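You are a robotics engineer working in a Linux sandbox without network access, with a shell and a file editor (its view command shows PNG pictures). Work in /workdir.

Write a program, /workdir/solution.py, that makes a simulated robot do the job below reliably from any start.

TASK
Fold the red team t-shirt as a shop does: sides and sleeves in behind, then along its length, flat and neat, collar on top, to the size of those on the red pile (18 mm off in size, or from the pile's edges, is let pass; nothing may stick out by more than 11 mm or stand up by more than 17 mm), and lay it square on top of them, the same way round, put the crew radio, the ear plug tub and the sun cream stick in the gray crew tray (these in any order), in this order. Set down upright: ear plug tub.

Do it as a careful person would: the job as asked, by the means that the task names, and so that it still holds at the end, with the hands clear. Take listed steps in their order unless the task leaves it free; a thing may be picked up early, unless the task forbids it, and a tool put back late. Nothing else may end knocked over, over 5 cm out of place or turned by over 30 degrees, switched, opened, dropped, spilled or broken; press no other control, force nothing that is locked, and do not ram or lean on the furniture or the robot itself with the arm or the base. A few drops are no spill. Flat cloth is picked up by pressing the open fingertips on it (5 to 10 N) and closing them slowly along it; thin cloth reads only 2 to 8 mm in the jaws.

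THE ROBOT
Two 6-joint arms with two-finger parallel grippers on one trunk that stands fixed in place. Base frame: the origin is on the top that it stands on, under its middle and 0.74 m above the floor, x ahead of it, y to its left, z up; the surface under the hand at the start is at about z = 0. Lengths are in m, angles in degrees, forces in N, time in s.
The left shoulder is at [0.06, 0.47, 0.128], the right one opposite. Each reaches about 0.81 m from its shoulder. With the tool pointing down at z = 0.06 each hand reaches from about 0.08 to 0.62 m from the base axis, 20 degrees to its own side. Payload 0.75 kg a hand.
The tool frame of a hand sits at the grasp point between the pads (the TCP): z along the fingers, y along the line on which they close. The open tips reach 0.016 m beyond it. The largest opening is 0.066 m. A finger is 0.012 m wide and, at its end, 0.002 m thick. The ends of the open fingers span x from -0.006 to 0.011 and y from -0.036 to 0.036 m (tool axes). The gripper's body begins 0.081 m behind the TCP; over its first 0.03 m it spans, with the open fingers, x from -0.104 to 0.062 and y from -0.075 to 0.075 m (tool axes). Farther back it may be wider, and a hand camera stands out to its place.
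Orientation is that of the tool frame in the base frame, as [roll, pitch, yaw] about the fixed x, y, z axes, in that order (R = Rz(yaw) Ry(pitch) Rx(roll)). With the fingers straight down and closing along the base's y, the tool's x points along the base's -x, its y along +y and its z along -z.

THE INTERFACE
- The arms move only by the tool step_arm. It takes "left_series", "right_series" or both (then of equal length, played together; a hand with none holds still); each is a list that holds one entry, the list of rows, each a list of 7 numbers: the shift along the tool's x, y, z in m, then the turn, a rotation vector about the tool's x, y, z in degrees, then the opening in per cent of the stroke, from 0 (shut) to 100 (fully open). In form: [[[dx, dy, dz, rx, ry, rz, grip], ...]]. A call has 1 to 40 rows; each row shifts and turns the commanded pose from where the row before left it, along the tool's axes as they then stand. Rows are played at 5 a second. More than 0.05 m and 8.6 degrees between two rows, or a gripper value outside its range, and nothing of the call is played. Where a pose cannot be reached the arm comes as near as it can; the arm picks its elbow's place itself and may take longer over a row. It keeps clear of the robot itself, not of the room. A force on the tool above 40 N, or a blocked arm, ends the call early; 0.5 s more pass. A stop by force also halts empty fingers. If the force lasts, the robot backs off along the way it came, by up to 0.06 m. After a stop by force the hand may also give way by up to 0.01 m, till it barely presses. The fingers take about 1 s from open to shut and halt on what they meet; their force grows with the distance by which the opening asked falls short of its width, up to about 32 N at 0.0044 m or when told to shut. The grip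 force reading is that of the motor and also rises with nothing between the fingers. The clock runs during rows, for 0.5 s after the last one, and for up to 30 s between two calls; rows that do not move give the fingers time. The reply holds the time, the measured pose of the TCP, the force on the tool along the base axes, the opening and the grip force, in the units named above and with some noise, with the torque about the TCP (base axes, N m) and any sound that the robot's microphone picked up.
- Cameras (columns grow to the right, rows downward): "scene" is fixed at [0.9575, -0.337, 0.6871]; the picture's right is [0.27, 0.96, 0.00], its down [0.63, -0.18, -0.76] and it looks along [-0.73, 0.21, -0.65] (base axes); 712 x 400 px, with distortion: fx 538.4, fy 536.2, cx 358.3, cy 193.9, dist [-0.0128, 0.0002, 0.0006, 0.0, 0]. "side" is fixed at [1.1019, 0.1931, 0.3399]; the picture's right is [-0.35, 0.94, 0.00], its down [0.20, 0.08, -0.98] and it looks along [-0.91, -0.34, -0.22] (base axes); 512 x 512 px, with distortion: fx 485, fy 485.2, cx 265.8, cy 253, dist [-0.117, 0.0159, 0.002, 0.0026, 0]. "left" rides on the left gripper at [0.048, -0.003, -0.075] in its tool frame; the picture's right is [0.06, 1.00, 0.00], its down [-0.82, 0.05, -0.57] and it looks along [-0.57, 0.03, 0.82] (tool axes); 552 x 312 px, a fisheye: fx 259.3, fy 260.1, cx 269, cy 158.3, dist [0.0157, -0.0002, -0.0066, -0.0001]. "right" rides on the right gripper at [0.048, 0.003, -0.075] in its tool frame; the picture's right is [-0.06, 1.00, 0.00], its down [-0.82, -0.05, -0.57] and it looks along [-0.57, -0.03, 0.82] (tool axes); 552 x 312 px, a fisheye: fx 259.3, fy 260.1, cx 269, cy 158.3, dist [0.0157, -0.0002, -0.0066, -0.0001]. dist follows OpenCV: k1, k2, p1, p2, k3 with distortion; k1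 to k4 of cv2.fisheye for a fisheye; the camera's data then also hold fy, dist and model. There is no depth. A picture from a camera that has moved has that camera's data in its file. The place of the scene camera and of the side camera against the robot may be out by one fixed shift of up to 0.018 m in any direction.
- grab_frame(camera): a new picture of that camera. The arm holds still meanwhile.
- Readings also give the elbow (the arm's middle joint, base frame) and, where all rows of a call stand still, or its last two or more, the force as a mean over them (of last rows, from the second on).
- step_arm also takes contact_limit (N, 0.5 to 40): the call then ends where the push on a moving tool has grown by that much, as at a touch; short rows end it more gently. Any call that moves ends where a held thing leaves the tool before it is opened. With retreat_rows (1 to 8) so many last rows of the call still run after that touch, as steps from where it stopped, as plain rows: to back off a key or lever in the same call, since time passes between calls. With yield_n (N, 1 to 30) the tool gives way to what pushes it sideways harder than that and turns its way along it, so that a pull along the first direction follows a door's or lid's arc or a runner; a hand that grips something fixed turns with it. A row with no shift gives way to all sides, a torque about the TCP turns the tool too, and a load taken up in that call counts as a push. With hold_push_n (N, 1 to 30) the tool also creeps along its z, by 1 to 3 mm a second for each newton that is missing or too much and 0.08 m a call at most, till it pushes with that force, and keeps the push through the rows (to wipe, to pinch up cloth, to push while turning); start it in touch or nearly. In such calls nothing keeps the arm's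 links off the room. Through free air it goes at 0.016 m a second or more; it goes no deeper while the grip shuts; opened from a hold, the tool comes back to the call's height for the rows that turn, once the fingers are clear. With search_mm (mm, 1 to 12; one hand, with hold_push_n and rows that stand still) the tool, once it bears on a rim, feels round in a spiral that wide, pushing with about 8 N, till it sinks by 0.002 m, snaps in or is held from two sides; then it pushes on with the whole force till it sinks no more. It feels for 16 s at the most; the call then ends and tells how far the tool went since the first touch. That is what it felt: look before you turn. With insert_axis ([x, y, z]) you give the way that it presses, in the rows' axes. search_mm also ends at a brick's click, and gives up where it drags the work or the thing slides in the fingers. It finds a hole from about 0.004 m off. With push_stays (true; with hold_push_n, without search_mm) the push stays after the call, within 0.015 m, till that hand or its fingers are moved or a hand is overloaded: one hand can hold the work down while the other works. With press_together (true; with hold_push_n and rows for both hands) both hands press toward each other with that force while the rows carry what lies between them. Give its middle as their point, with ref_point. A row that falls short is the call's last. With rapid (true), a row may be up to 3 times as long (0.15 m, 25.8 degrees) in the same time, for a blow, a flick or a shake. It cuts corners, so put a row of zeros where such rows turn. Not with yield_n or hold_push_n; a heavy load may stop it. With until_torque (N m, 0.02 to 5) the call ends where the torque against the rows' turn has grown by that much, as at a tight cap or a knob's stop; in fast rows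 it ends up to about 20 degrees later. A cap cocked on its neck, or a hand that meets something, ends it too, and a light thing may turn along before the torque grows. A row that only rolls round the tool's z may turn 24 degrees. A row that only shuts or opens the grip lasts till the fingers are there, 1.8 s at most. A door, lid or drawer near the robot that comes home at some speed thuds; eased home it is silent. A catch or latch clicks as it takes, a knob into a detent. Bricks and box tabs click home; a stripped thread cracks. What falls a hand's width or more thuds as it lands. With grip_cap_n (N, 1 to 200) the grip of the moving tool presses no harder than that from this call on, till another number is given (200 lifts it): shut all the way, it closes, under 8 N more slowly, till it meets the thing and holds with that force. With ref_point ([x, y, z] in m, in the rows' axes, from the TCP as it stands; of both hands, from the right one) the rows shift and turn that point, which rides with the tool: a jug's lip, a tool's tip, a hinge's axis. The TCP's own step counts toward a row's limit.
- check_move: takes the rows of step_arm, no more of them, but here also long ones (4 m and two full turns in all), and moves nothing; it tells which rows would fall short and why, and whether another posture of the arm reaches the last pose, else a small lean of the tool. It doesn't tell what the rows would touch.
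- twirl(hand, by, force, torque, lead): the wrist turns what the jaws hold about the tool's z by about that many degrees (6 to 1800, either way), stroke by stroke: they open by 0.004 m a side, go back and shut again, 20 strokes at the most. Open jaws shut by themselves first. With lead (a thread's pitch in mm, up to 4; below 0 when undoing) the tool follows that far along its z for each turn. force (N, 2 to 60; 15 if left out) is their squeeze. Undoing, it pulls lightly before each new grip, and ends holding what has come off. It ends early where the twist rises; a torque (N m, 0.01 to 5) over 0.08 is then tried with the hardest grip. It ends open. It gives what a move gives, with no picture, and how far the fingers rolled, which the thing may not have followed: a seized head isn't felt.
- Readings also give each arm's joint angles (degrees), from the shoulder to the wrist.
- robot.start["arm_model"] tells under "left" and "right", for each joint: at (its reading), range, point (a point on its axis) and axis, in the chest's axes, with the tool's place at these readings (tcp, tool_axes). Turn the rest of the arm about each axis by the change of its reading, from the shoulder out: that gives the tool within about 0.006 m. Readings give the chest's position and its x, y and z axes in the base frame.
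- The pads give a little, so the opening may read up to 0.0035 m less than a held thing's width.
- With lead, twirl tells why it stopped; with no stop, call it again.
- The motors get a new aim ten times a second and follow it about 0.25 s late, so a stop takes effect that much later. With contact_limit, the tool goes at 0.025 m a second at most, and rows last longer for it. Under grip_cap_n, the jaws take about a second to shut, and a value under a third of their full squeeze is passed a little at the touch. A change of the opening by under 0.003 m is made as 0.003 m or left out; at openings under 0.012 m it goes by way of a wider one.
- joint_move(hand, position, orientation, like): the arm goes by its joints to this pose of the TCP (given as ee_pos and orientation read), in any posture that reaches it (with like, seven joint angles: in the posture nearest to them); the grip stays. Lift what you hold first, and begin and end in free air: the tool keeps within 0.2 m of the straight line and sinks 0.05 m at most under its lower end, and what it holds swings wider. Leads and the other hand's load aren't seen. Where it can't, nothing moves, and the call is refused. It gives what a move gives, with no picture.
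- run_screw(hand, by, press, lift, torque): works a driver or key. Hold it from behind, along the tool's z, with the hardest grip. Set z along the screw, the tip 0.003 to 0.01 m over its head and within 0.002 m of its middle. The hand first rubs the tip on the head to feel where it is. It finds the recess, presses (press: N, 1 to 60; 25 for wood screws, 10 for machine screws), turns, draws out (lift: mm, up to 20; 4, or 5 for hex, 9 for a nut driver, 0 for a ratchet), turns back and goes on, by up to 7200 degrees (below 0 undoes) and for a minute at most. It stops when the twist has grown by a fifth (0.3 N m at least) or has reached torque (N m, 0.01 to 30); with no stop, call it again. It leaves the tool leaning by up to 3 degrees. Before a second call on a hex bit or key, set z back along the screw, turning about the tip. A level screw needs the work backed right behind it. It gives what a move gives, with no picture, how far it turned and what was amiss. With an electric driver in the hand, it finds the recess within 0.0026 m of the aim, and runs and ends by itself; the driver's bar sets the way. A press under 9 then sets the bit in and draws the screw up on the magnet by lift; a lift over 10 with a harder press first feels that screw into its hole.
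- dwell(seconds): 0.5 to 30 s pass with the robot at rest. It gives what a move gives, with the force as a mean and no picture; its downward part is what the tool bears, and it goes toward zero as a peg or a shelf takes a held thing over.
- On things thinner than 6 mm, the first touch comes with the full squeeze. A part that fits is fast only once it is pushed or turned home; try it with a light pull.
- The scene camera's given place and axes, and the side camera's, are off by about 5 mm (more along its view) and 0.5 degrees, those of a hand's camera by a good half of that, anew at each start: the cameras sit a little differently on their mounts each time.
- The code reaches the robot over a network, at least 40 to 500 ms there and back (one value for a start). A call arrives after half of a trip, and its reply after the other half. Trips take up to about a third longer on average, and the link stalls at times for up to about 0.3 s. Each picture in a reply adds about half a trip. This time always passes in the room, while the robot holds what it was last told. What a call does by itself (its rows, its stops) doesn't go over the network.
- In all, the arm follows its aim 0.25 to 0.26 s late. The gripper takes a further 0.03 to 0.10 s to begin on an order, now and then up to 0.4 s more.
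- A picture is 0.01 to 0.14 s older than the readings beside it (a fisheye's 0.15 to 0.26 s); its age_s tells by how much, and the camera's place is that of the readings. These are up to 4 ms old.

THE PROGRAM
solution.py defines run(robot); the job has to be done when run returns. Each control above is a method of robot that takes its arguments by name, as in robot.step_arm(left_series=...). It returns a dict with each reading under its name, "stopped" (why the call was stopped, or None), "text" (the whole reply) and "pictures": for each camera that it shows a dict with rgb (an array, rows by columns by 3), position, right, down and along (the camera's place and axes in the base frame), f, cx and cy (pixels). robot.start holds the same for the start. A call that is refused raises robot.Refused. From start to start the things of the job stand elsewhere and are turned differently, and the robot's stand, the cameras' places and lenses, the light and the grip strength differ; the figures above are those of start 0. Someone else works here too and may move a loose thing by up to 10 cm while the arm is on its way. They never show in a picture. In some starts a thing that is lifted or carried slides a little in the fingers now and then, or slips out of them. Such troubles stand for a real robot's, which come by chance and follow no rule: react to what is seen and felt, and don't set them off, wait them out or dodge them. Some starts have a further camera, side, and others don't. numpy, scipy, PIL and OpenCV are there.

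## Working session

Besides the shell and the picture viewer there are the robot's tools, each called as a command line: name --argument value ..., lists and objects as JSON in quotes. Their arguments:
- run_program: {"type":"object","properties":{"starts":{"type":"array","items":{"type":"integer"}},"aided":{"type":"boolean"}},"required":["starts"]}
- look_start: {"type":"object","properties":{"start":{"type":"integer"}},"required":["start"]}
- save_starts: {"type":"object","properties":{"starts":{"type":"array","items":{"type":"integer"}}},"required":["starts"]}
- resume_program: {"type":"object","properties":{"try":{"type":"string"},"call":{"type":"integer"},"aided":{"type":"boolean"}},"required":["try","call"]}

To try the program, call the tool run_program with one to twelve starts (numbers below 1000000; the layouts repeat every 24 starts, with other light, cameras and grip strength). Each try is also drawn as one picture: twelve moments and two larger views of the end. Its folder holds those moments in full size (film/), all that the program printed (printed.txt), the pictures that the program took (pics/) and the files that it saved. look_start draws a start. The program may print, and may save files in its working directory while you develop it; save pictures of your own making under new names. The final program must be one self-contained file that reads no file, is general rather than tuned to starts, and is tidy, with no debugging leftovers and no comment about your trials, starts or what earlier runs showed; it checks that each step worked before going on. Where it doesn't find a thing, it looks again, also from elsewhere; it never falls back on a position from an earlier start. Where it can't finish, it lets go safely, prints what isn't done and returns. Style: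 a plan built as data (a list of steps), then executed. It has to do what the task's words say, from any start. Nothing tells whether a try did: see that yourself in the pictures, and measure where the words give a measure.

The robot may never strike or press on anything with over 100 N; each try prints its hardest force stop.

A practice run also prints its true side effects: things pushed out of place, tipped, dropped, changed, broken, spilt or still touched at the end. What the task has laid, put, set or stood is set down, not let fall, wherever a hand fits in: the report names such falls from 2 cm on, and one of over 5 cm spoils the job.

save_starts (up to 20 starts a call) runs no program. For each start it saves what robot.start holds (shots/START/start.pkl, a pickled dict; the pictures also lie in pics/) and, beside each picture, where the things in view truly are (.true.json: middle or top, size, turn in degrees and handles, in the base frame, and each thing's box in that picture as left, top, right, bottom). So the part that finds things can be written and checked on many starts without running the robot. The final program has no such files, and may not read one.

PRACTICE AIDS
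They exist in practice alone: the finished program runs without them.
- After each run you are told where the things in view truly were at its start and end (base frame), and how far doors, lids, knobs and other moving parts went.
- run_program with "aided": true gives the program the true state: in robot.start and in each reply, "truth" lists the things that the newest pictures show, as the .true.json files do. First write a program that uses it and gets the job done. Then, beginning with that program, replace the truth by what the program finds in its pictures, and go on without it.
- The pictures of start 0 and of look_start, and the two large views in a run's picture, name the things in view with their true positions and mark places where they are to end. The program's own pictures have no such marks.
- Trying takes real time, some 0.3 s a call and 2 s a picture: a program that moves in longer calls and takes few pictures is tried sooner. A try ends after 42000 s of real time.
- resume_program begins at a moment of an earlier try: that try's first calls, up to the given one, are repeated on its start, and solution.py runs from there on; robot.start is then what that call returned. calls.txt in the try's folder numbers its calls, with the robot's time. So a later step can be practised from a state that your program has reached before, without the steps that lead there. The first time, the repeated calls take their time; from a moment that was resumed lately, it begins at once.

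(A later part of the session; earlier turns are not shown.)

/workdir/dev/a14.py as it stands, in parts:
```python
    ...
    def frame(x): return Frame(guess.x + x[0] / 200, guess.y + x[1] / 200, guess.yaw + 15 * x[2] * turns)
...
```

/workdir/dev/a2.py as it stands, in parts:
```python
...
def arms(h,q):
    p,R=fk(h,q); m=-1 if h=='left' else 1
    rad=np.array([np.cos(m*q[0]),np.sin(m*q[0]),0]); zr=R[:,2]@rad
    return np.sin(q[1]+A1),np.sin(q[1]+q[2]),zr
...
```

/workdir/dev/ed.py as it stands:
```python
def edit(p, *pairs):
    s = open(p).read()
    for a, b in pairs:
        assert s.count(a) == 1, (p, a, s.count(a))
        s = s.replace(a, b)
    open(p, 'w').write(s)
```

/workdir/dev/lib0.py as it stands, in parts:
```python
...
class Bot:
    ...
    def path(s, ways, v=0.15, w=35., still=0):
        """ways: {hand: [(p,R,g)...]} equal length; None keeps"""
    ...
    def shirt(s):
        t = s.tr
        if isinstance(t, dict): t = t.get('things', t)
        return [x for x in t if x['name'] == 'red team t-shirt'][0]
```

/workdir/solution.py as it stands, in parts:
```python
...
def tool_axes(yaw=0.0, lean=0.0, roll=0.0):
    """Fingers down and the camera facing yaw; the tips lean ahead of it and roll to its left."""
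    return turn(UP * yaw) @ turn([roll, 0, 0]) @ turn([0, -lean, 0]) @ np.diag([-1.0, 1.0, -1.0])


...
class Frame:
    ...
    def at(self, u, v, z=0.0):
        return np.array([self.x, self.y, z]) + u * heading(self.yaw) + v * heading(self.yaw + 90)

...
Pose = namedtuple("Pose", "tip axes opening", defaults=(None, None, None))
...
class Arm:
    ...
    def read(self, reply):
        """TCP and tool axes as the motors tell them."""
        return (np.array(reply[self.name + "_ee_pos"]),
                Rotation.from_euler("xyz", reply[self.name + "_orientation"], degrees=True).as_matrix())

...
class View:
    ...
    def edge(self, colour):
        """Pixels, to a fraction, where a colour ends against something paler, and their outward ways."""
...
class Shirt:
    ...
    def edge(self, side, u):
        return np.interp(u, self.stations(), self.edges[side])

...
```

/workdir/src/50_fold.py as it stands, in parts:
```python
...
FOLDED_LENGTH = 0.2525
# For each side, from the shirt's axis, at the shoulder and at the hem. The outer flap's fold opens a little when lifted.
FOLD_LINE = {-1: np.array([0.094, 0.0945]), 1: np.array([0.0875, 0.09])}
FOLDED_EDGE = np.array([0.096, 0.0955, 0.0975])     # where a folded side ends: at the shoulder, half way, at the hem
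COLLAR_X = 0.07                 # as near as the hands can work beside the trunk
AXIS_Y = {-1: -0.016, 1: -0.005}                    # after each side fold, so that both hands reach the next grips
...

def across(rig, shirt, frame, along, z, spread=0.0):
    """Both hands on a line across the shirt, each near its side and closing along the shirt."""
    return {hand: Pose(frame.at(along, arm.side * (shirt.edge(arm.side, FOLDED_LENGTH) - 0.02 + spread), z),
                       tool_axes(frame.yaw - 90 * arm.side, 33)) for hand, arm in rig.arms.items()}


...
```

```bash
cd /workdir; python3 - <<'E'
import sys; sys.path.insert(0,'dev')
from ed import edit
edit('src/50_fold.py',
 ("FOLD_LINE = {-1: np.array([0.094, 0.0945]), 1: np.array([0.0875, 0.09])}","FOLD_LINE = {-1: np.array([0.0985, 0.0915]), 1: np.array([0.092, 0.088])}"),
 ("FOLDED_EDGE = np.array([0.096, 0.0955, 0.0975])     #","FOLDED_EDGE = np.array([0.1005, 0.096, 0.0945])     #"),
 ("COLLAR_X = 0.07 ","GRIP_ASIDE = 0.077              # of each hand from the axis, when both hold the fold across the middle\nCOLLAR_X = 0.07 "),
 ("def across(rig, shirt, frame, along, z, spread=0.0):","def across(rig, frame, along, z, spread=0.0):"),
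 ("""Pose(frame.at(along, arm.side * (shirt.edge(arm.side, FOLDED_LENGTH) - 0.02 + spread), z),
                       tool_axes(frame.yaw - 90 * arm.side, 33)) for hand, arm in rig.arms.items()}""",
  """Pose(frame.at(along, arm.side * (GRIP_ASIDE + spread), z), tool_axes(frame.yaw - 90 * arm.side, 33))
            for hand, arm in rig.arms.items()}"""))
for p in ('src/50_fold.py','src/60_pile.py'):
    s=open(p).read().replace('across(rig, shirt, ','across(rig, '); open(p,'w').write(s)
E
cat src/[0-9]*.py > solution.py; python3 -m py_compile solution.py; diff solution.py dev/final_145.py; cp solution.py dev/final_147.py; cp -r src src_old19
```

```text
690,692c690,691
< FOLD_LINE = {-1: np.array([0.0985, 0.0915]), 1: np.array([0.092, 0.088])}
< FOLDED_EDGE = np.array([0.1005, 0.096, 0.0945])     # where a folded side ends: at the shoulder, half way, at the hem
< GRIP_ASIDE = 0.077              # of each hand from the axis, when both hold the fold across the middle
---
> FOLD_LINE = {-1: np.array([0.094, 0.0945]), 1: np.array([0.0875, 0.09])}
> FOLDED_EDGE = np.array([0.096, 0.0955, 0.0975])     # where a folded side ends: at the shoulder, half way, at the hem
831c830
< def across(rig, frame, along, z, spread=0.0):
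---
> def across(rig, shirt, frame, along, z, spread=0.0):
833,834c832,833
<     return {hand: Pose(frame.at(along, arm.side * (GRIP_ASIDE + spread), z), tool_axes(frame.yaw - 90 * arm.side, 33))
<             for hand, arm in rig.arms.items()}
---
>     return {hand: Pose(frame.at(along, arm.side * (shirt.edge(arm.side, FOLDED_LENGTH) - 0.02 + spread), z),
>                        tool_axes(frame.yaw - 90 * arm.side, 33)) for hand, arm in rig.arms.items()}
840,841c839,840
<     pinch(job, across(rig, frame, FOLDED_LENGTH, CLOTH_Z), 0.05)
<     carry(rig, [across(rig, frame, FOLDED_LENGTH + along, z, 0.002) for along, z in GATHERING_STROKE], speed=0.17)
---
>     pinch(job, across(rig, shirt, frame, FOLDED_LENGTH, CLOTH_Z), 0.05)
>     carry(rig, [across(rig, shirt, frame, FOLDED_LENGTH + along, z, 0.002) for along, z in GATHERING_STROKE], speed=0.17)
1057,1058c1056,1057
<     pinch(job, across(rig, replace(line, yaw=line.yaw + GRIP_SLANT), 0, CLOTH_Z + 0.004), 0.04)
<     carry(rig, [across(rig, pile, along, z, 0.002) for along, z in LAYING_STROKE], rapid=True, speed=0.7, turn_speed=100)
---
>     pinch(job, across(rig, shirt, replace(line, yaw=line.yaw + GRIP_SLANT), 0, CLOTH_Z + 0.004), 0.04)
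>     carry(rig, [across(rig, shirt, pile, along, z, 0.002) for along, z in LAYING_STROKE], rapid=True, speed=0.7, turn_speed=100)
1063c1062
<         carry(rig, [across(rig, pile, along + share * shift, z + rise, 0.002)
---
>         carry(rig, [across(rig, shirt, pile, along + share * shift, z + rise, 0.002)
```

run_program --starts '[612,613,614,615,616,617,618,619,620,621,622,623]'

```text
start 612: the program ran to its end; ended at 600 s after 287 calls; force stops 0; side effects: none; picture: runs/147_start612/film.png
truly, at the start (base frame, m): red team t-shirt middle [0.321, 0.05, 0.002], its own corners (two of the hem, then the upper outer ends) [[0.581, -0.132, 0.002], [0.581, 0.232, 0.003], [0.194, 0.324, 0.003], [0.194, -0.224, 0.003]], the middle of its top edge [0.097, 0.05, 0.002], 100% lying open; crew radio middle [0.506, -0.24, 0.015], turned 97.0 degrees; gray crew tray top [0.335, -0.35, 0.004], turned 90.0 degrees; ear plug tub middle [0.471, -0.339, 0.023], turned 81.0 degrees; sun cream stick middle [0.522, -0.433, 0.035], turned 108.0 degrees; folded team t-shirt middle [0.402, 0.454, 0.031], turned 88.0 degrees; folded team t-shirt middle [0.404, 0.453, 0.01], turned 85.0 degrees; gray crew tray middle [0.335, -0.35, 0.015], turned 90.0 degrees
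truly, at the end (base frame, m): red team t-shirt middle [0.419, 0.459, 0.051], its own corners (two of the hem, then the upper outer ends) [[0.295, 0.419, 0.053], [0.298, 0.484, 0.053], [0.366, 0.409, 0.055], [0.38, 0.507, 0.051]], the middle of its top edge [0.305, 0.481, 0.053], 28% lying open; crew radio middle [0.32, -0.32, 0.019], turned 90.0 degrees; gray crew tray top [0.335, -0.35, 0.004], turned 90.0 degrees; ear plug tub middle [0.376, -0.395, 0.027], turned 122.0 degrees; sun cream stick middle [0.288, -0.399, 0.039], turned 119.0 degrees; folded team t-shirt middle [0.41, 0.453, 0.031], turned 90.0 degrees; gray crew tray middle [0.335, -0.35, 0.015], turned 90.0 degrees; folded team t-shirt middle [0.407, 0.453, 0.01], turned 89.0 degrees
ear plug tub: it has been moved; trying again

start 613: the program ran to its end; ended at 457 s after 264 calls; force stops 0; side effects: none; picture: runs/147_start613/film.png
truly, at the start (base frame, m): red team t-shirt middle [0.371, 0.05, 0.002], its own corners (two of the hem, then the upper outer ends) [[0.631, -0.132, 0.002], [0.631, 0.232, 0.003], [0.244, 0.324, 0.003], [0.244, -0.224, 0.003]], the middle of its top edge [0.147, 0.05, 0.002], 100% lying open; crew radio middle [0.547, -0.202, 0.015], turned 97.0 degrees; gray crew tray top [0.385, -0.35, 0.004], turned 90.0 degrees; ear plug tub middle [0.565, -0.281, 0.023], turned 67.0 degrees; sun cream stick middle [0.557, -0.417, 0.035], turned 105.0 degrees; gray crew tray middle [0.385, -0.35, 0.015], turned 90.0 degrees
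truly, at the end (base frame, m): red team t-shirt middle [0.486, 0.423, 0.053], its own corners (two of the hem, then the upper outer ends) [[0.365, 0.4, 0.051], [0.371, 0.451, 0.052], [0.428, 0.362, 0.055], [0.446, 0.476, 0.05]], the middle of its top edge [0.37, 0.436, 0.052], 27% lying open; crew radio middle [0.368, -0.318, 0.019], turned 90.0 degrees; gray crew tray top [0.385, -0.35, 0.004], turned 90.0 degrees; ear plug tub middle [0.425, -0.394, 0.027], turned 7.0 degrees; sun cream stick middle [0.339, -0.396, 0.039], turned 114.0 degrees; gray crew tray middle [0.385, -0.35, 0.015], turned 90.0 degrees; folded team t-shirt middle [0.475, 0.426, 0.031], turned 88.0 degrees; folded team t-shirt middle [0.48, 0.43, 0.01], turned 86.0 degrees

start 614: the program ran to its end; ended at 577 s after 275 calls; force stops 0; side effects: none; picture: runs/147_start614/film.png
truly, at the start (base frame, m): red team t-shirt middle [0.321, 0.0, 0.002], its own corners (two of the hem, then the upper outer ends) [[0.581, -0.182, 0.002], [0.581, 0.182, 0.003], [0.194, 0.274, 0.003], [0.194, -0.274, 0.003]], the middle of its top edge [0.097, 0.0, 0.002], 100% lying open; crew radio middle [0.389, -0.239, 0.015], turned 91.0 degrees; gray crew tray top [0.335, -0.4, 0.004], turned 90.0 degrees; ear plug tub middle [0.55, -0.398, 0.023], turned 118.0 degrees; sun cream stick middle [0.525, -0.329, 0.035], turned 122.0 degrees; folded team t-shirt middle [0.361, 0.419, 0.031], turned 107.0 degrees; folded team t-shirt middle [0.363, 0.41, 0.01], turned 105.0 degrees; gray crew tray middle [0.335, -0.4, 0.015], turned 90.0 degrees
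truly, at the end (base frame, m): red team t-shirt middle [0.372, 0.428, 0.052], its own corners (two of the hem, then the upper outer ends) [[0.252, 0.362, 0.049], [0.244, 0.42, 0.053], [0.35, 0.353, 0.056], [0.322, 0.48, 0.051]], the middle of its top edge [0.262, 0.414, 0.052], 27% lying open; crew radio middle [0.318, -0.369, 0.019], turned 90.0 degrees; gray crew tray top [0.335, -0.4, 0.004], turned 90.0 degrees; ear plug tub middle [0.376, -0.445, 0.027], turned 154.0 degrees; sun cream stick middle [0.287, -0.45, 0.039], turned 163.0 degrees; folded team t-shirt middle [0.367, 0.418, 0.031], turned 108.0 degrees; folded team t-shirt middle [0.362, 0.413, 0.01], turned 108.0 degrees; gray crew tray middle [0.335, -0.4, 0.015], turned 90.0 degrees
ear plug tub: it has been moved; trying again

start 615: the program ran to its end; ended at 555 s after 264 calls; force stops 0; side effects: none; picture: runs/147_start615/film.png
truly, at the start (base frame, m): red team t-shirt middle [0.371, 0.05, 0.002], its own corners (two of the hem, then the upper outer ends) [[0.631, -0.132, 0.002], [0.631, 0.232, 0.003], [0.244, 0.324, 0.003], [0.244, -0.224, 0.003]], the middle of its top edge [0.147, 0.05, 0.002], 100% lying open; crew radio middle [0.566, -0.198, 0.015], turned 71.0 degrees; gray crew tray top [0.385, -0.35, 0.004], turned 90.0 degrees; ear plug tub middle [0.586, -0.372, 0.023], turned 115.0 degrees; sun cream stick middle [0.516, -0.395, 0.035], turned 90.0 degrees; gray crew tray middle [0.385, -0.35, 0.015], turned 90.0 degrees
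truly, at the end (base frame, m): red team t-shirt middle [0.429, 0.475, 0.052], its own corners (two of the hem, then the upper outer ends) [[0.311, 0.435, 0.052], [0.306, 0.494, 0.052], [0.398, 0.414, 0.056], [0.379, 0.522, 0.051]], the middle of its top edge [0.317, 0.456, 0.049], 27% lying open; crew radio middle [0.366, -0.319, 0.019], turned 90.0 degrees; gray crew tray top [0.385, -0.35, 0.004], turned 90.0 degrees; ear plug tub middle [0.424, -0.396, 0.027], turned 105.0 degrees; sun cream stick middle [0.336, -0.398, 0.022], turned -90.0 degrees; folded team t-shirt middle [0.421, 0.479, 0.031], turned 96.0 degrees; gray crew tray middle [0.385, -0.35, 0.015], turned 90.0 degrees; folded team t-shirt middle [0.417, 0.473, 0.01], turned 95.0 degrees
sun cream stick: the move ended early: stopped in row 2 (right hand): the held thing left the tool; the commanded pose is now the measured one; trying again

start 616: the program ran to its end; ended at 452 s after 253 calls; force stops 0; side effects: none; picture: runs/147_start616/film.png
truly, at the start (base frame, m): red team t-shirt middle [0.321, 0.05, 0.002], its own corners (two of the hem, then the upper outer ends) [[0.581, -0.132, 0.002], [0.581, 0.232, 0.003], [0.194, 0.324, 0.003], [0.194, -0.224, 0.003]], the middle of its top edge [0.097, 0.05, 0.002], 100% lying open; crew radio middle [0.372, -0.196, 0.015], turned 69.0 degrees; gray crew tray top [0.335, -0.35, 0.004], turned 90.0 degrees; ear plug tub middle [0.492, -0.316, 0.023], turned 80.0 degrees; sun cream stick middle [0.476, -0.453, 0.035], turned 111.0 degrees; folded team t-shirt middle [0.38, 0.485, 0.031], turned 73.0 degrees; folded team t-shirt middle [0.381, 0.481, 0.01], turned 70.0 degrees; gray crew tray middle [0.335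, -0.35, 0.015], turned 90.0 degrees
truly, at the end (base frame, m): red team t-shirt middle [0.4, 0.492, 0.051], its own corners (two of the hem, then the upper outer ends) [[0.276, 0.483, 0.051], [0.295, 0.546, 0.052], [0.331, 0.459, 0.055], [0.38, 0.553, 0.051]], the middle of its top edge [0.291, 0.537, 0.053], 28% lying open; crew radio middle [0.32, -0.318, 0.019], turned 89.0 degrees; gray crew tray top [0.335, -0.35, 0.004], turned 90.0 degrees; ear plug tub middle [0.375, -0.394, 0.027], turned 70.0 degrees; sun cream stick middle [0.29, -0.398, 0.039], turned 121.0 degrees; folded team t-shirt middle [0.385, 0.491, 0.031], turned 76.0 degrees; gray crew tray middle [0.335, -0.35, 0.015], turned 90.0 degrees; folded team t-shirt middle [0.383, 0.496, 0.01], turned 75.0 degrees

start 617: the program ran to its end; ended at 481 s after 273 calls; force stops 0; side effects: none; picture: runs/147_start617/film.png
truly, at the start (base frame, m): red team t-shirt middle [0.321, 0.05, 0.002], its own corners (two of the hem, then the upper outer ends) [[0.581, -0.132, 0.002], [0.581, 0.232, 0.003], [0.194, 0.324, 0.003], [0.194, -0.224, 0.003]], the middle of its top edge [0.097, 0.05, 0.002], 100% lying open; crew radio middle [0.422, -0.208, 0.015], turned 80.0 degrees; gray crew tray top [0.335, -0.35, 0.004], turned 90.0 degrees; ear plug tub middle [0.53, -0.242, 0.023], turned 66.0 degrees; sun cream stick middle [0.476, -0.404, 0.035], turned 100.0 degrees; gray crew tray middle [0.335, -0.35, 0.015], turned 90.0 degrees
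truly, at the end (base frame, m): red team t-shirt middle [0.362, 0.514, 0.052], its own corners (two of the hem, then the upper outer ends) [[0.262, 0.44, 0.052], [0.243, 0.485, 0.052], [0.345, 0.448, 0.055], [0.301, 0.556, 0.051]], the middle of its top edge [0.251, 0.484, 0.054], 27% lying open; crew radio middle [0.319, -0.318, 0.019], turned 91.0 degrees; gray crew tray top [0.335, -0.35, 0.004], turned 90.0 degrees; ear plug tub middle [0.376, -0.393, 0.027], turned 106.0 degrees; sun cream stick middle [0.289, -0.398, 0.039], turned 110.0 degrees; folded team t-shirt middle [0.351, 0.503, 0.031], turned 112.0 degrees; gray crew tray middle [0.335, -0.35, 0.015], turned 90.0 degrees; folded team t-shirt middle [0.35, 0.501, 0.01], turned 109.0 degrees

start 618: the program ran to its end; ended at 419 s after 240 calls; force stops 0; side effects: none; picture: runs/147_start618/film.png
truly, at the start (base frame, m): red team t-shirt middle [0.321, 0.0, 0.002], its own corners (two of the hem, then the upper outer ends) [[0.581, -0.182, 0.002], [0.581, 0.182, 0.003], [0.194, 0.274, 0.003], [0.194, -0.274, 0.003]], the middle of its top edge [0.097, 0.0, 0.002], 100% lying open; crew radio middle [0.463, -0.238, 0.015], turned 105.0 degrees; gray crew tray top [0.335, -0.4, 0.004], turned 90.0 degrees; ear plug tub middle [0.528, -0.411, 0.023], turned 65.0 degrees; sun cream stick middle [0.464, -0.324, 0.035], turned 81.0 degrees; gray crew tray middle [0.335, -0.4, 0.015], turned 90.0 degrees
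truly, at the end (base frame, m): red team t-shirt middle [0.42, 0.427, 0.052], its own corners (two of the hem, then the upper outer ends) [[0.291, 0.412, 0.052], [0.309, 0.473, 0.052], [0.355, 0.386, 0.055], [0.39, 0.495, 0.051]], the middle of its top edge [0.314, 0.463, 0.052], 27% lying open; crew radio middle [0.32, -0.367, 0.019], turned 90.0 degrees; gray crew tray top [0.335, -0.4, 0.004], turned 90.0 degrees; ear plug tub middle [0.377, -0.443, 0.027], turned 56.0 degrees; sun cream stick middle [0.288, -0.447, 0.039], turned 52.0 degrees; folded team t-shirt middle [0.41, 0.426, 0.031], turned 79.0 degrees; gray crew tray middle [0.335, -0.4, 0.015], turned 90.0 degrees; folded team t-shirt middle [0.408, 0.433, 0.01], turned 78.0 degrees

start 619: the program ran to its end; ended at 497 s after 268 calls; force stops 0; side effects: none; picture: runs/147_start619/film.png
truly, at the start (base frame, m): red team t-shirt middle [0.371, 0.05, 0.002], its own corners (two of the hem, then the upper outer ends) [[0.631, -0.132, 0.002], [0.631, 0.232, 0.003], [0.244, 0.324, 0.003], [0.244, -0.224, 0.003]], the middle of its top edge [0.147, 0.05, 0.002], 100% lying open; crew radio middle [0.562, -0.198, 0.015], turned 100.0 degrees; gray crew tray top [0.385, -0.35, 0.004], turned 90.0 degrees; ear plug tub middle [0.589, -0.319, 0.023], turned 123.0 degrees; sun cream stick middle [0.559, -0.413, 0.035], turned 108.0 degrees; gray crew tray middle [0.385, -0.35, 0.015], turned 90.0 degrees
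truly, at the end (base frame, m): red team t-shirt middle [0.385, 0.48, 0.053], its own corners (two of the hem, then the upper outer ends) [[0.272, 0.432, 0.051], [0.261, 0.49, 0.052], [0.354, 0.442, 0.054], [0.342, 0.528, 0.05]], the middle of its top edge [0.266, 0.472, 0.052], 27% lying open; crew radio middle [0.368, -0.321, 0.019], turned 90.0 degrees; gray crew tray top [0.385, -0.35, 0.004], turned 90.0 degrees; ear plug tub middle [0.423, -0.397, 0.027], turned 164.0 degrees; sun cream stick middle [0.336, -0.4, 0.039], turned 119.0 degrees; folded team t-shirt middle [0.376, 0.474, 0.031], turned 98.0 degrees; folded team t-shirt middle [0.374, 0.469, 0.01], turned 98.0 degrees; gray crew tray middle [0.385, -0.35, 0.015], turned 90.0 degrees

start 620: the program ran to its end; ended at 568 s after 263 calls; force stops 0; side effects: none; picture: runs/147_start620/film.png
truly, at the start (base frame, m): red team t-shirt middle [0.321, 0.1, 0.002], its own corners (two of the hem, then the upper outer ends) [[0.581, -0.082, 0.002], [0.581, 0.282, 0.003], [0.194, 0.374, 0.003], [0.194, -0.174, 0.003]], the middle of its top edge [0.097, 0.1, 0.002], 100% lying open; crew radio middle [0.508, -0.21, 0.015], turned 91.0 degrees; gray crew tray top [0.335, -0.3, 0.004], turned 90.0 degrees; ear plug tub middle [0.491, -0.293, 0.023], turned 87.0 degrees; sun cream stick middle [0.391, -0.425, 0.035], turned 86.0 degrees; folded team t-shirt middle [0.329, 0.533, 0.031], turned 114.0 degrees; folded team t-shirt middle [0.332, 0.529, 0.01], turned 111.0 degrees; gray crew tray middle [0.335, -0.3, 0.015], turned 90.0 degrees
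truly, at the end (base frame, m): red team t-shirt middle [0.333, 0.535, 0.053], its own corners (two of the hem, then the upper outer ends) [[0.237, 0.457, 0.052], [0.208, 0.515, 0.052], [0.319, 0.46, 0.055], [0.284, 0.571, 0.05]], the middle of its top edge [0.232, 0.479, 0.05], 27% lying open; crew radio middle [0.318, -0.269, 0.019], turned 90.0 degrees; gray crew tray top [0.335, -0.3, 0.004], turned 90.0 degrees; ear plug tub middle [0.376, -0.343, 0.027], turned 98.0 degrees; sun cream stick middle [0.288, -0.349, 0.039], turned 56.0 degrees; folded team t-shirt middle [0.327, 0.531, 0.031], turned 117.0 degrees; gray crew tray middle [0.335, -0.3, 0.015], turned 90.0 degrees; folded team t-shirt middle [0.326, 0.532, 0.01], turned 115.0 degrees

start 621: the program ran to its end; ended at 489 s after 253 calls; force stops 0; side effects: none; picture: runs/147_start621/film.png
truly, at the start (base frame, m): red team t-shirt middle [0.321, 0.05, 0.002], its own corners (two of the hem, then the upper outer ends) [[0.581, -0.132, 0.002], [0.581, 0.232, 0.003], [0.194, 0.324, 0.003], [0.194, -0.224, 0.003]], the middle of its top edge [0.097, 0.05, 0.002], 100% lying open; crew radio middle [0.514, -0.242, 0.015], turned 125.0 degrees; gray crew tray top [0.335, -0.35, 0.004], turned 90.0 degrees; ear plug tub middle [0.507, -0.368, 0.023], turned 59.0 degrees; sun cream stick middle [0.541, -0.437, 0.035], turned 115.0 degrees; folded team t-shirt middle [0.412, 0.478, 0.031], turned 103.0 degrees; folded team t-shirt middle [0.413, 0.468, 0.01], turned 100.0 degrees; gray crew tray middle [0.335, -0.35, 0.015], turned 90.0 degrees
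truly, at the end (base frame, m): red team t-shirt middle [0.415, 0.483, 0.052], its own corners (two of the hem, then the upper outer ends) [[0.293, 0.418, 0.042], [0.292, 0.49, 0.052], [0.387, 0.418, 0.055], [0.377, 0.533, 0.051]], the middle of its top edge [0.306, 0.458, 0.049], 27% lying open; crew radio middle [0.319, -0.319, 0.019], turned 90.0 degrees; gray crew tray top [0.335, -0.35, 0.004], turned 90.0 degrees; ear plug tub middle [0.374, -0.394, 0.027], turned 49.0 degrees; sun cream stick middle [0.291, -0.399, 0.039], turned 145.0 degrees; gray crew tray middle [0.335, -0.35, 0.015], turned 90.0 degrees; folded team t-shirt middle [0.416, 0.478, 0.031], turned 105.0 degrees; folded team t-shirt middle [0.411, 0.473, 0.01], turned 105.0 degrees

start 622: the program ran to its end; ended at 548 s after 282 calls; force stops 0; side effects: none; picture: runs/147_start622/film.png
truly, at the start (base frame, m): red team t-shirt middle [0.371, 0.05, 0.002], its own corners (two of the hem, then the upper outer ends) [[0.631, -0.132, 0.002], [0.631, 0.232, 0.003], [0.244, 0.324, 0.003], [0.244, -0.224, 0.003]], the middle of its top edge [0.147, 0.05, 0.002], 100% lying open; crew radio middle [0.521, -0.218, 0.015], turned 91.0 degrees; gray crew tray top [0.385, -0.35, 0.004], turned 90.0 degrees; ear plug tub middle [0.531, -0.315, 0.023], turned 84.0 degrees; sun cream stick middle [0.542, -0.429, 0.035], turned 81.0 degrees; folded team t-shirt middle [0.382, 0.471, 0.031], turned 103.0 degrees; folded team t-shirt middle [0.383, 0.462, 0.01], turned 100.0 degrees; gray crew tray middle [0.385, -0.35, 0.015], turned 90.0 degrees
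truly, at the end (base frame, m): red team t-shirt middle [0.39, 0.482, 0.053], its own corners (two of the hem, then the upper outer ends) [[0.273, 0.414, 0.05], [0.264, 0.511, 0.05], [0.353, 0.413, 0.055], [0.338, 0.523, 0.05]], the middle of its top edge [0.275, 0.46, 0.05], 27% lying open; crew radio middle [0.367, -0.323, 0.019], turned 91.0 degrees; gray crew tray top [0.385, -0.35, 0.004], turned 90.0 degrees; ear plug tub middle [0.427, -0.397, 0.027], turned 106.0 degrees; sun cream stick middle [0.338, -0.403, 0.039], turned 92.0 degrees; folded team t-shirt middle [0.385, 0.478, 0.031], turned 103.0 degrees; folded team t-shirt middle [0.382, 0.472, 0.01], turned 104.0 degrees; gray crew tray middle [0.385, -0.35, 0.015], turned 90.0 degrees

start 623: the program ran to its end; ended at 486 s after 250 calls; force stops 0; side effects: none; picture: runs/147_start623/film.png
truly, at the start (base frame, m): red team t-shirt middle [0.371, 0.1, 0.002], its own corners (two of the hem, then the upper outer ends) [[0.631, -0.082, 0.002], [0.631, 0.282, 0.003], [0.244, 0.374, 0.003], [0.244, -0.174, 0.003]], the middle of its top edge [0.147, 0.1, 0.002], 100% lying open; crew radio middle [0.563, -0.211, 0.015], turned 76.0 degrees; gray crew tray top [0.385, -0.3, 0.004], turned 90.0 degrees; ear plug tub middle [0.532, -0.333, 0.023], turned 113.0 degrees; sun cream stick middle [0.547, -0.407, 0.035], turned 64.0 degrees; gray crew tray middle [0.385, -0.3, 0.015], turned 90.0 degrees
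truly, at the end (base frame, m): red team t-shirt middle [0.447, 0.525, 0.051], its own corners (two of the hem, then the upper outer ends) [[0.348, 0.445, 0.052], [0.307, 0.54, 0.048], [0.406, 0.466, 0.055], [0.393, 0.554, 0.051]], the middle of its top edge [0.335, 0.507, 0.048], 29% lying open; crew radio middle [0.367, -0.267, 0.019], turned 90.0 degrees; gray crew tray top [0.385, -0.3, 0.004], turned 90.0 degrees; ear plug tub middle [0.425, -0.344, 0.027], turned 103.0 degrees; sun cream stick middle [0.333, -0.348, 0.039], turned 32.0 degrees; gray crew tray middle [0.385, -0.3, 0.015], turned 90.0 degrees; folded team t-shirt middle [0.443, 0.522, 0.031], turned 104.0 degrees; folded team t-shirt middle [0.431, 0.513, 0.01], turned 105.0 degrees
```

```bash
cd /workdir; export OMP_NUM_THREADS=1; python3 dev/fu.py 147; python3 dev/zn.py 147; python3 dev/fo.py 147; python3 dev/so.py 147
```

```text
147/612 lay w231 | L[125,119,106] R[106,102,104] w231 fit u[-135,119] v[-104,116] seen 0.87
147/613 lay w214 | L[106,106,97] R[107,103,99] w213 fit u[-132,122] v[-107,104] seen 0.94
147/614 lay w222 | L[117,114,100] R[106,102,94] w223 fit u[-136,118] v[-100,106] seen 0.86
147/615 lay w222 | L[104,105,99] R[120,116,102] w225 fit u[-135,113] v[-110,104] seen 0.91
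147/616 lay w223 | L[118,117,107] R[105,102,99] w223 fit u[-134,120] v[-103,111] seen 0.87
147/617 lay w218 | L[112,109,101] R[106,102,98] w218 fit u[-133,122] v[-101,105] seen 0.84
147/618 lay w221 | L[114,113,102] R[107,102,98] w221 fit u[-135,119] v[-100,107] seen 0.85
147/619 lay w215 | L[107,107,98] R[108,104,97] w215 fit u[-135,111] v[-101,106] seen 0.91
147/620 lay w210 | L[105,105,99] R[105,103,95] w210 fit u[-133,119] v[-105,104] seen 0.90
147/621 lay w220 | L[115,109,98] R[106,102,97] w221 fit u[-140,119] v[-102,115] seen 0.88
147/622 lay w221 | L[117,108,99] R[106,104,96] w223 fit u[-134,126] v[-100,116] seen 0.89
147/623 lay w234 | L[125,120,105] R[109,106,99] w234 fit u[-136,118] v[-103,116] seen 0.89
612 seen [3, -1] look [-1, 1] tips [[101, 77], [99, -76]]
613 seen [6, -2] look [1, -3] tips [[100, 74], [98, -76]]
614 seen [-1, -1] look [-2, 0] tips [[101, 76], [99, -76]]
615 seen [2, -2] look [-1, 0] tips [[100, 77], [101, -73]]
616 seen [2, -2] look [0, 0] tips [[100, 77], [99, -74]]
617 seen [3, -1] look [-2, 0] tips [[98, 77], [101, -74]]
618 seen [-1, -1] look [-1, -1] tips [[98, 75], [99, -75]]
619 seen [3, -5] look [-1, 1] tips [[103, 78], [99, -77]]
620 seen [2, -3] look [-1, 0] tips [[99, 74], [99, -75]]
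621 seen [4, -2] look [0, 3] tips [[105, 77], [100, -76]]
622 seen [3, -3] look [-2, -1] tips [[102, 80], [99, -78]]
623 seen [13, 1] look [2, 0] tips [[103, 75], [99, -76]]
147/612 size 248x226 fill 0.90 beyond median edge: near,far,left,right [9, 4, 8, 8]
147/613 size 256x218 fill 0.88 beyond median edge: near,far,left,right [6, 5, 9, 13]
147/614 size 249x212 fill 0.89 beyond median edge: near,far,left,right [6, 2, 8, 12]
147/615 size 250x218 fill 0.90 beyond median edge: near,far,left,right [6, 3, 5, 10]
147/616 size 252x223 fill 0.90 beyond median edge: near,far,left,right [8, 3, 5, 7]
147/617 size 249x215 fill 0.90 beyond median edge: near,far,left,right [5, 4, 7, 9]
147/618 size 247x221 fill 0.89 beyond median edge: near,far,left,right [7, 2, 6, 13]
147/619 size 250x206 fill 0.90 beyond median edge: near,far,left,right [10, 2, 6, 6]
147/620 size 251x214 fill 0.88 beyond median edge: near,far,left,right [11, 6, 7, 7]
147/621 size 252x218 fill 0.89 beyond median edge: near,far,left,right [8, 2, 5, 11]
147/622 size 255x221 fill 0.86 beyond median edge: near,far,left,right [11, 6, 11, 11]
147/623 size 253x235 fill 0.87 beyond median edge: near,far,left,right [10, 4, 11, 14]
```

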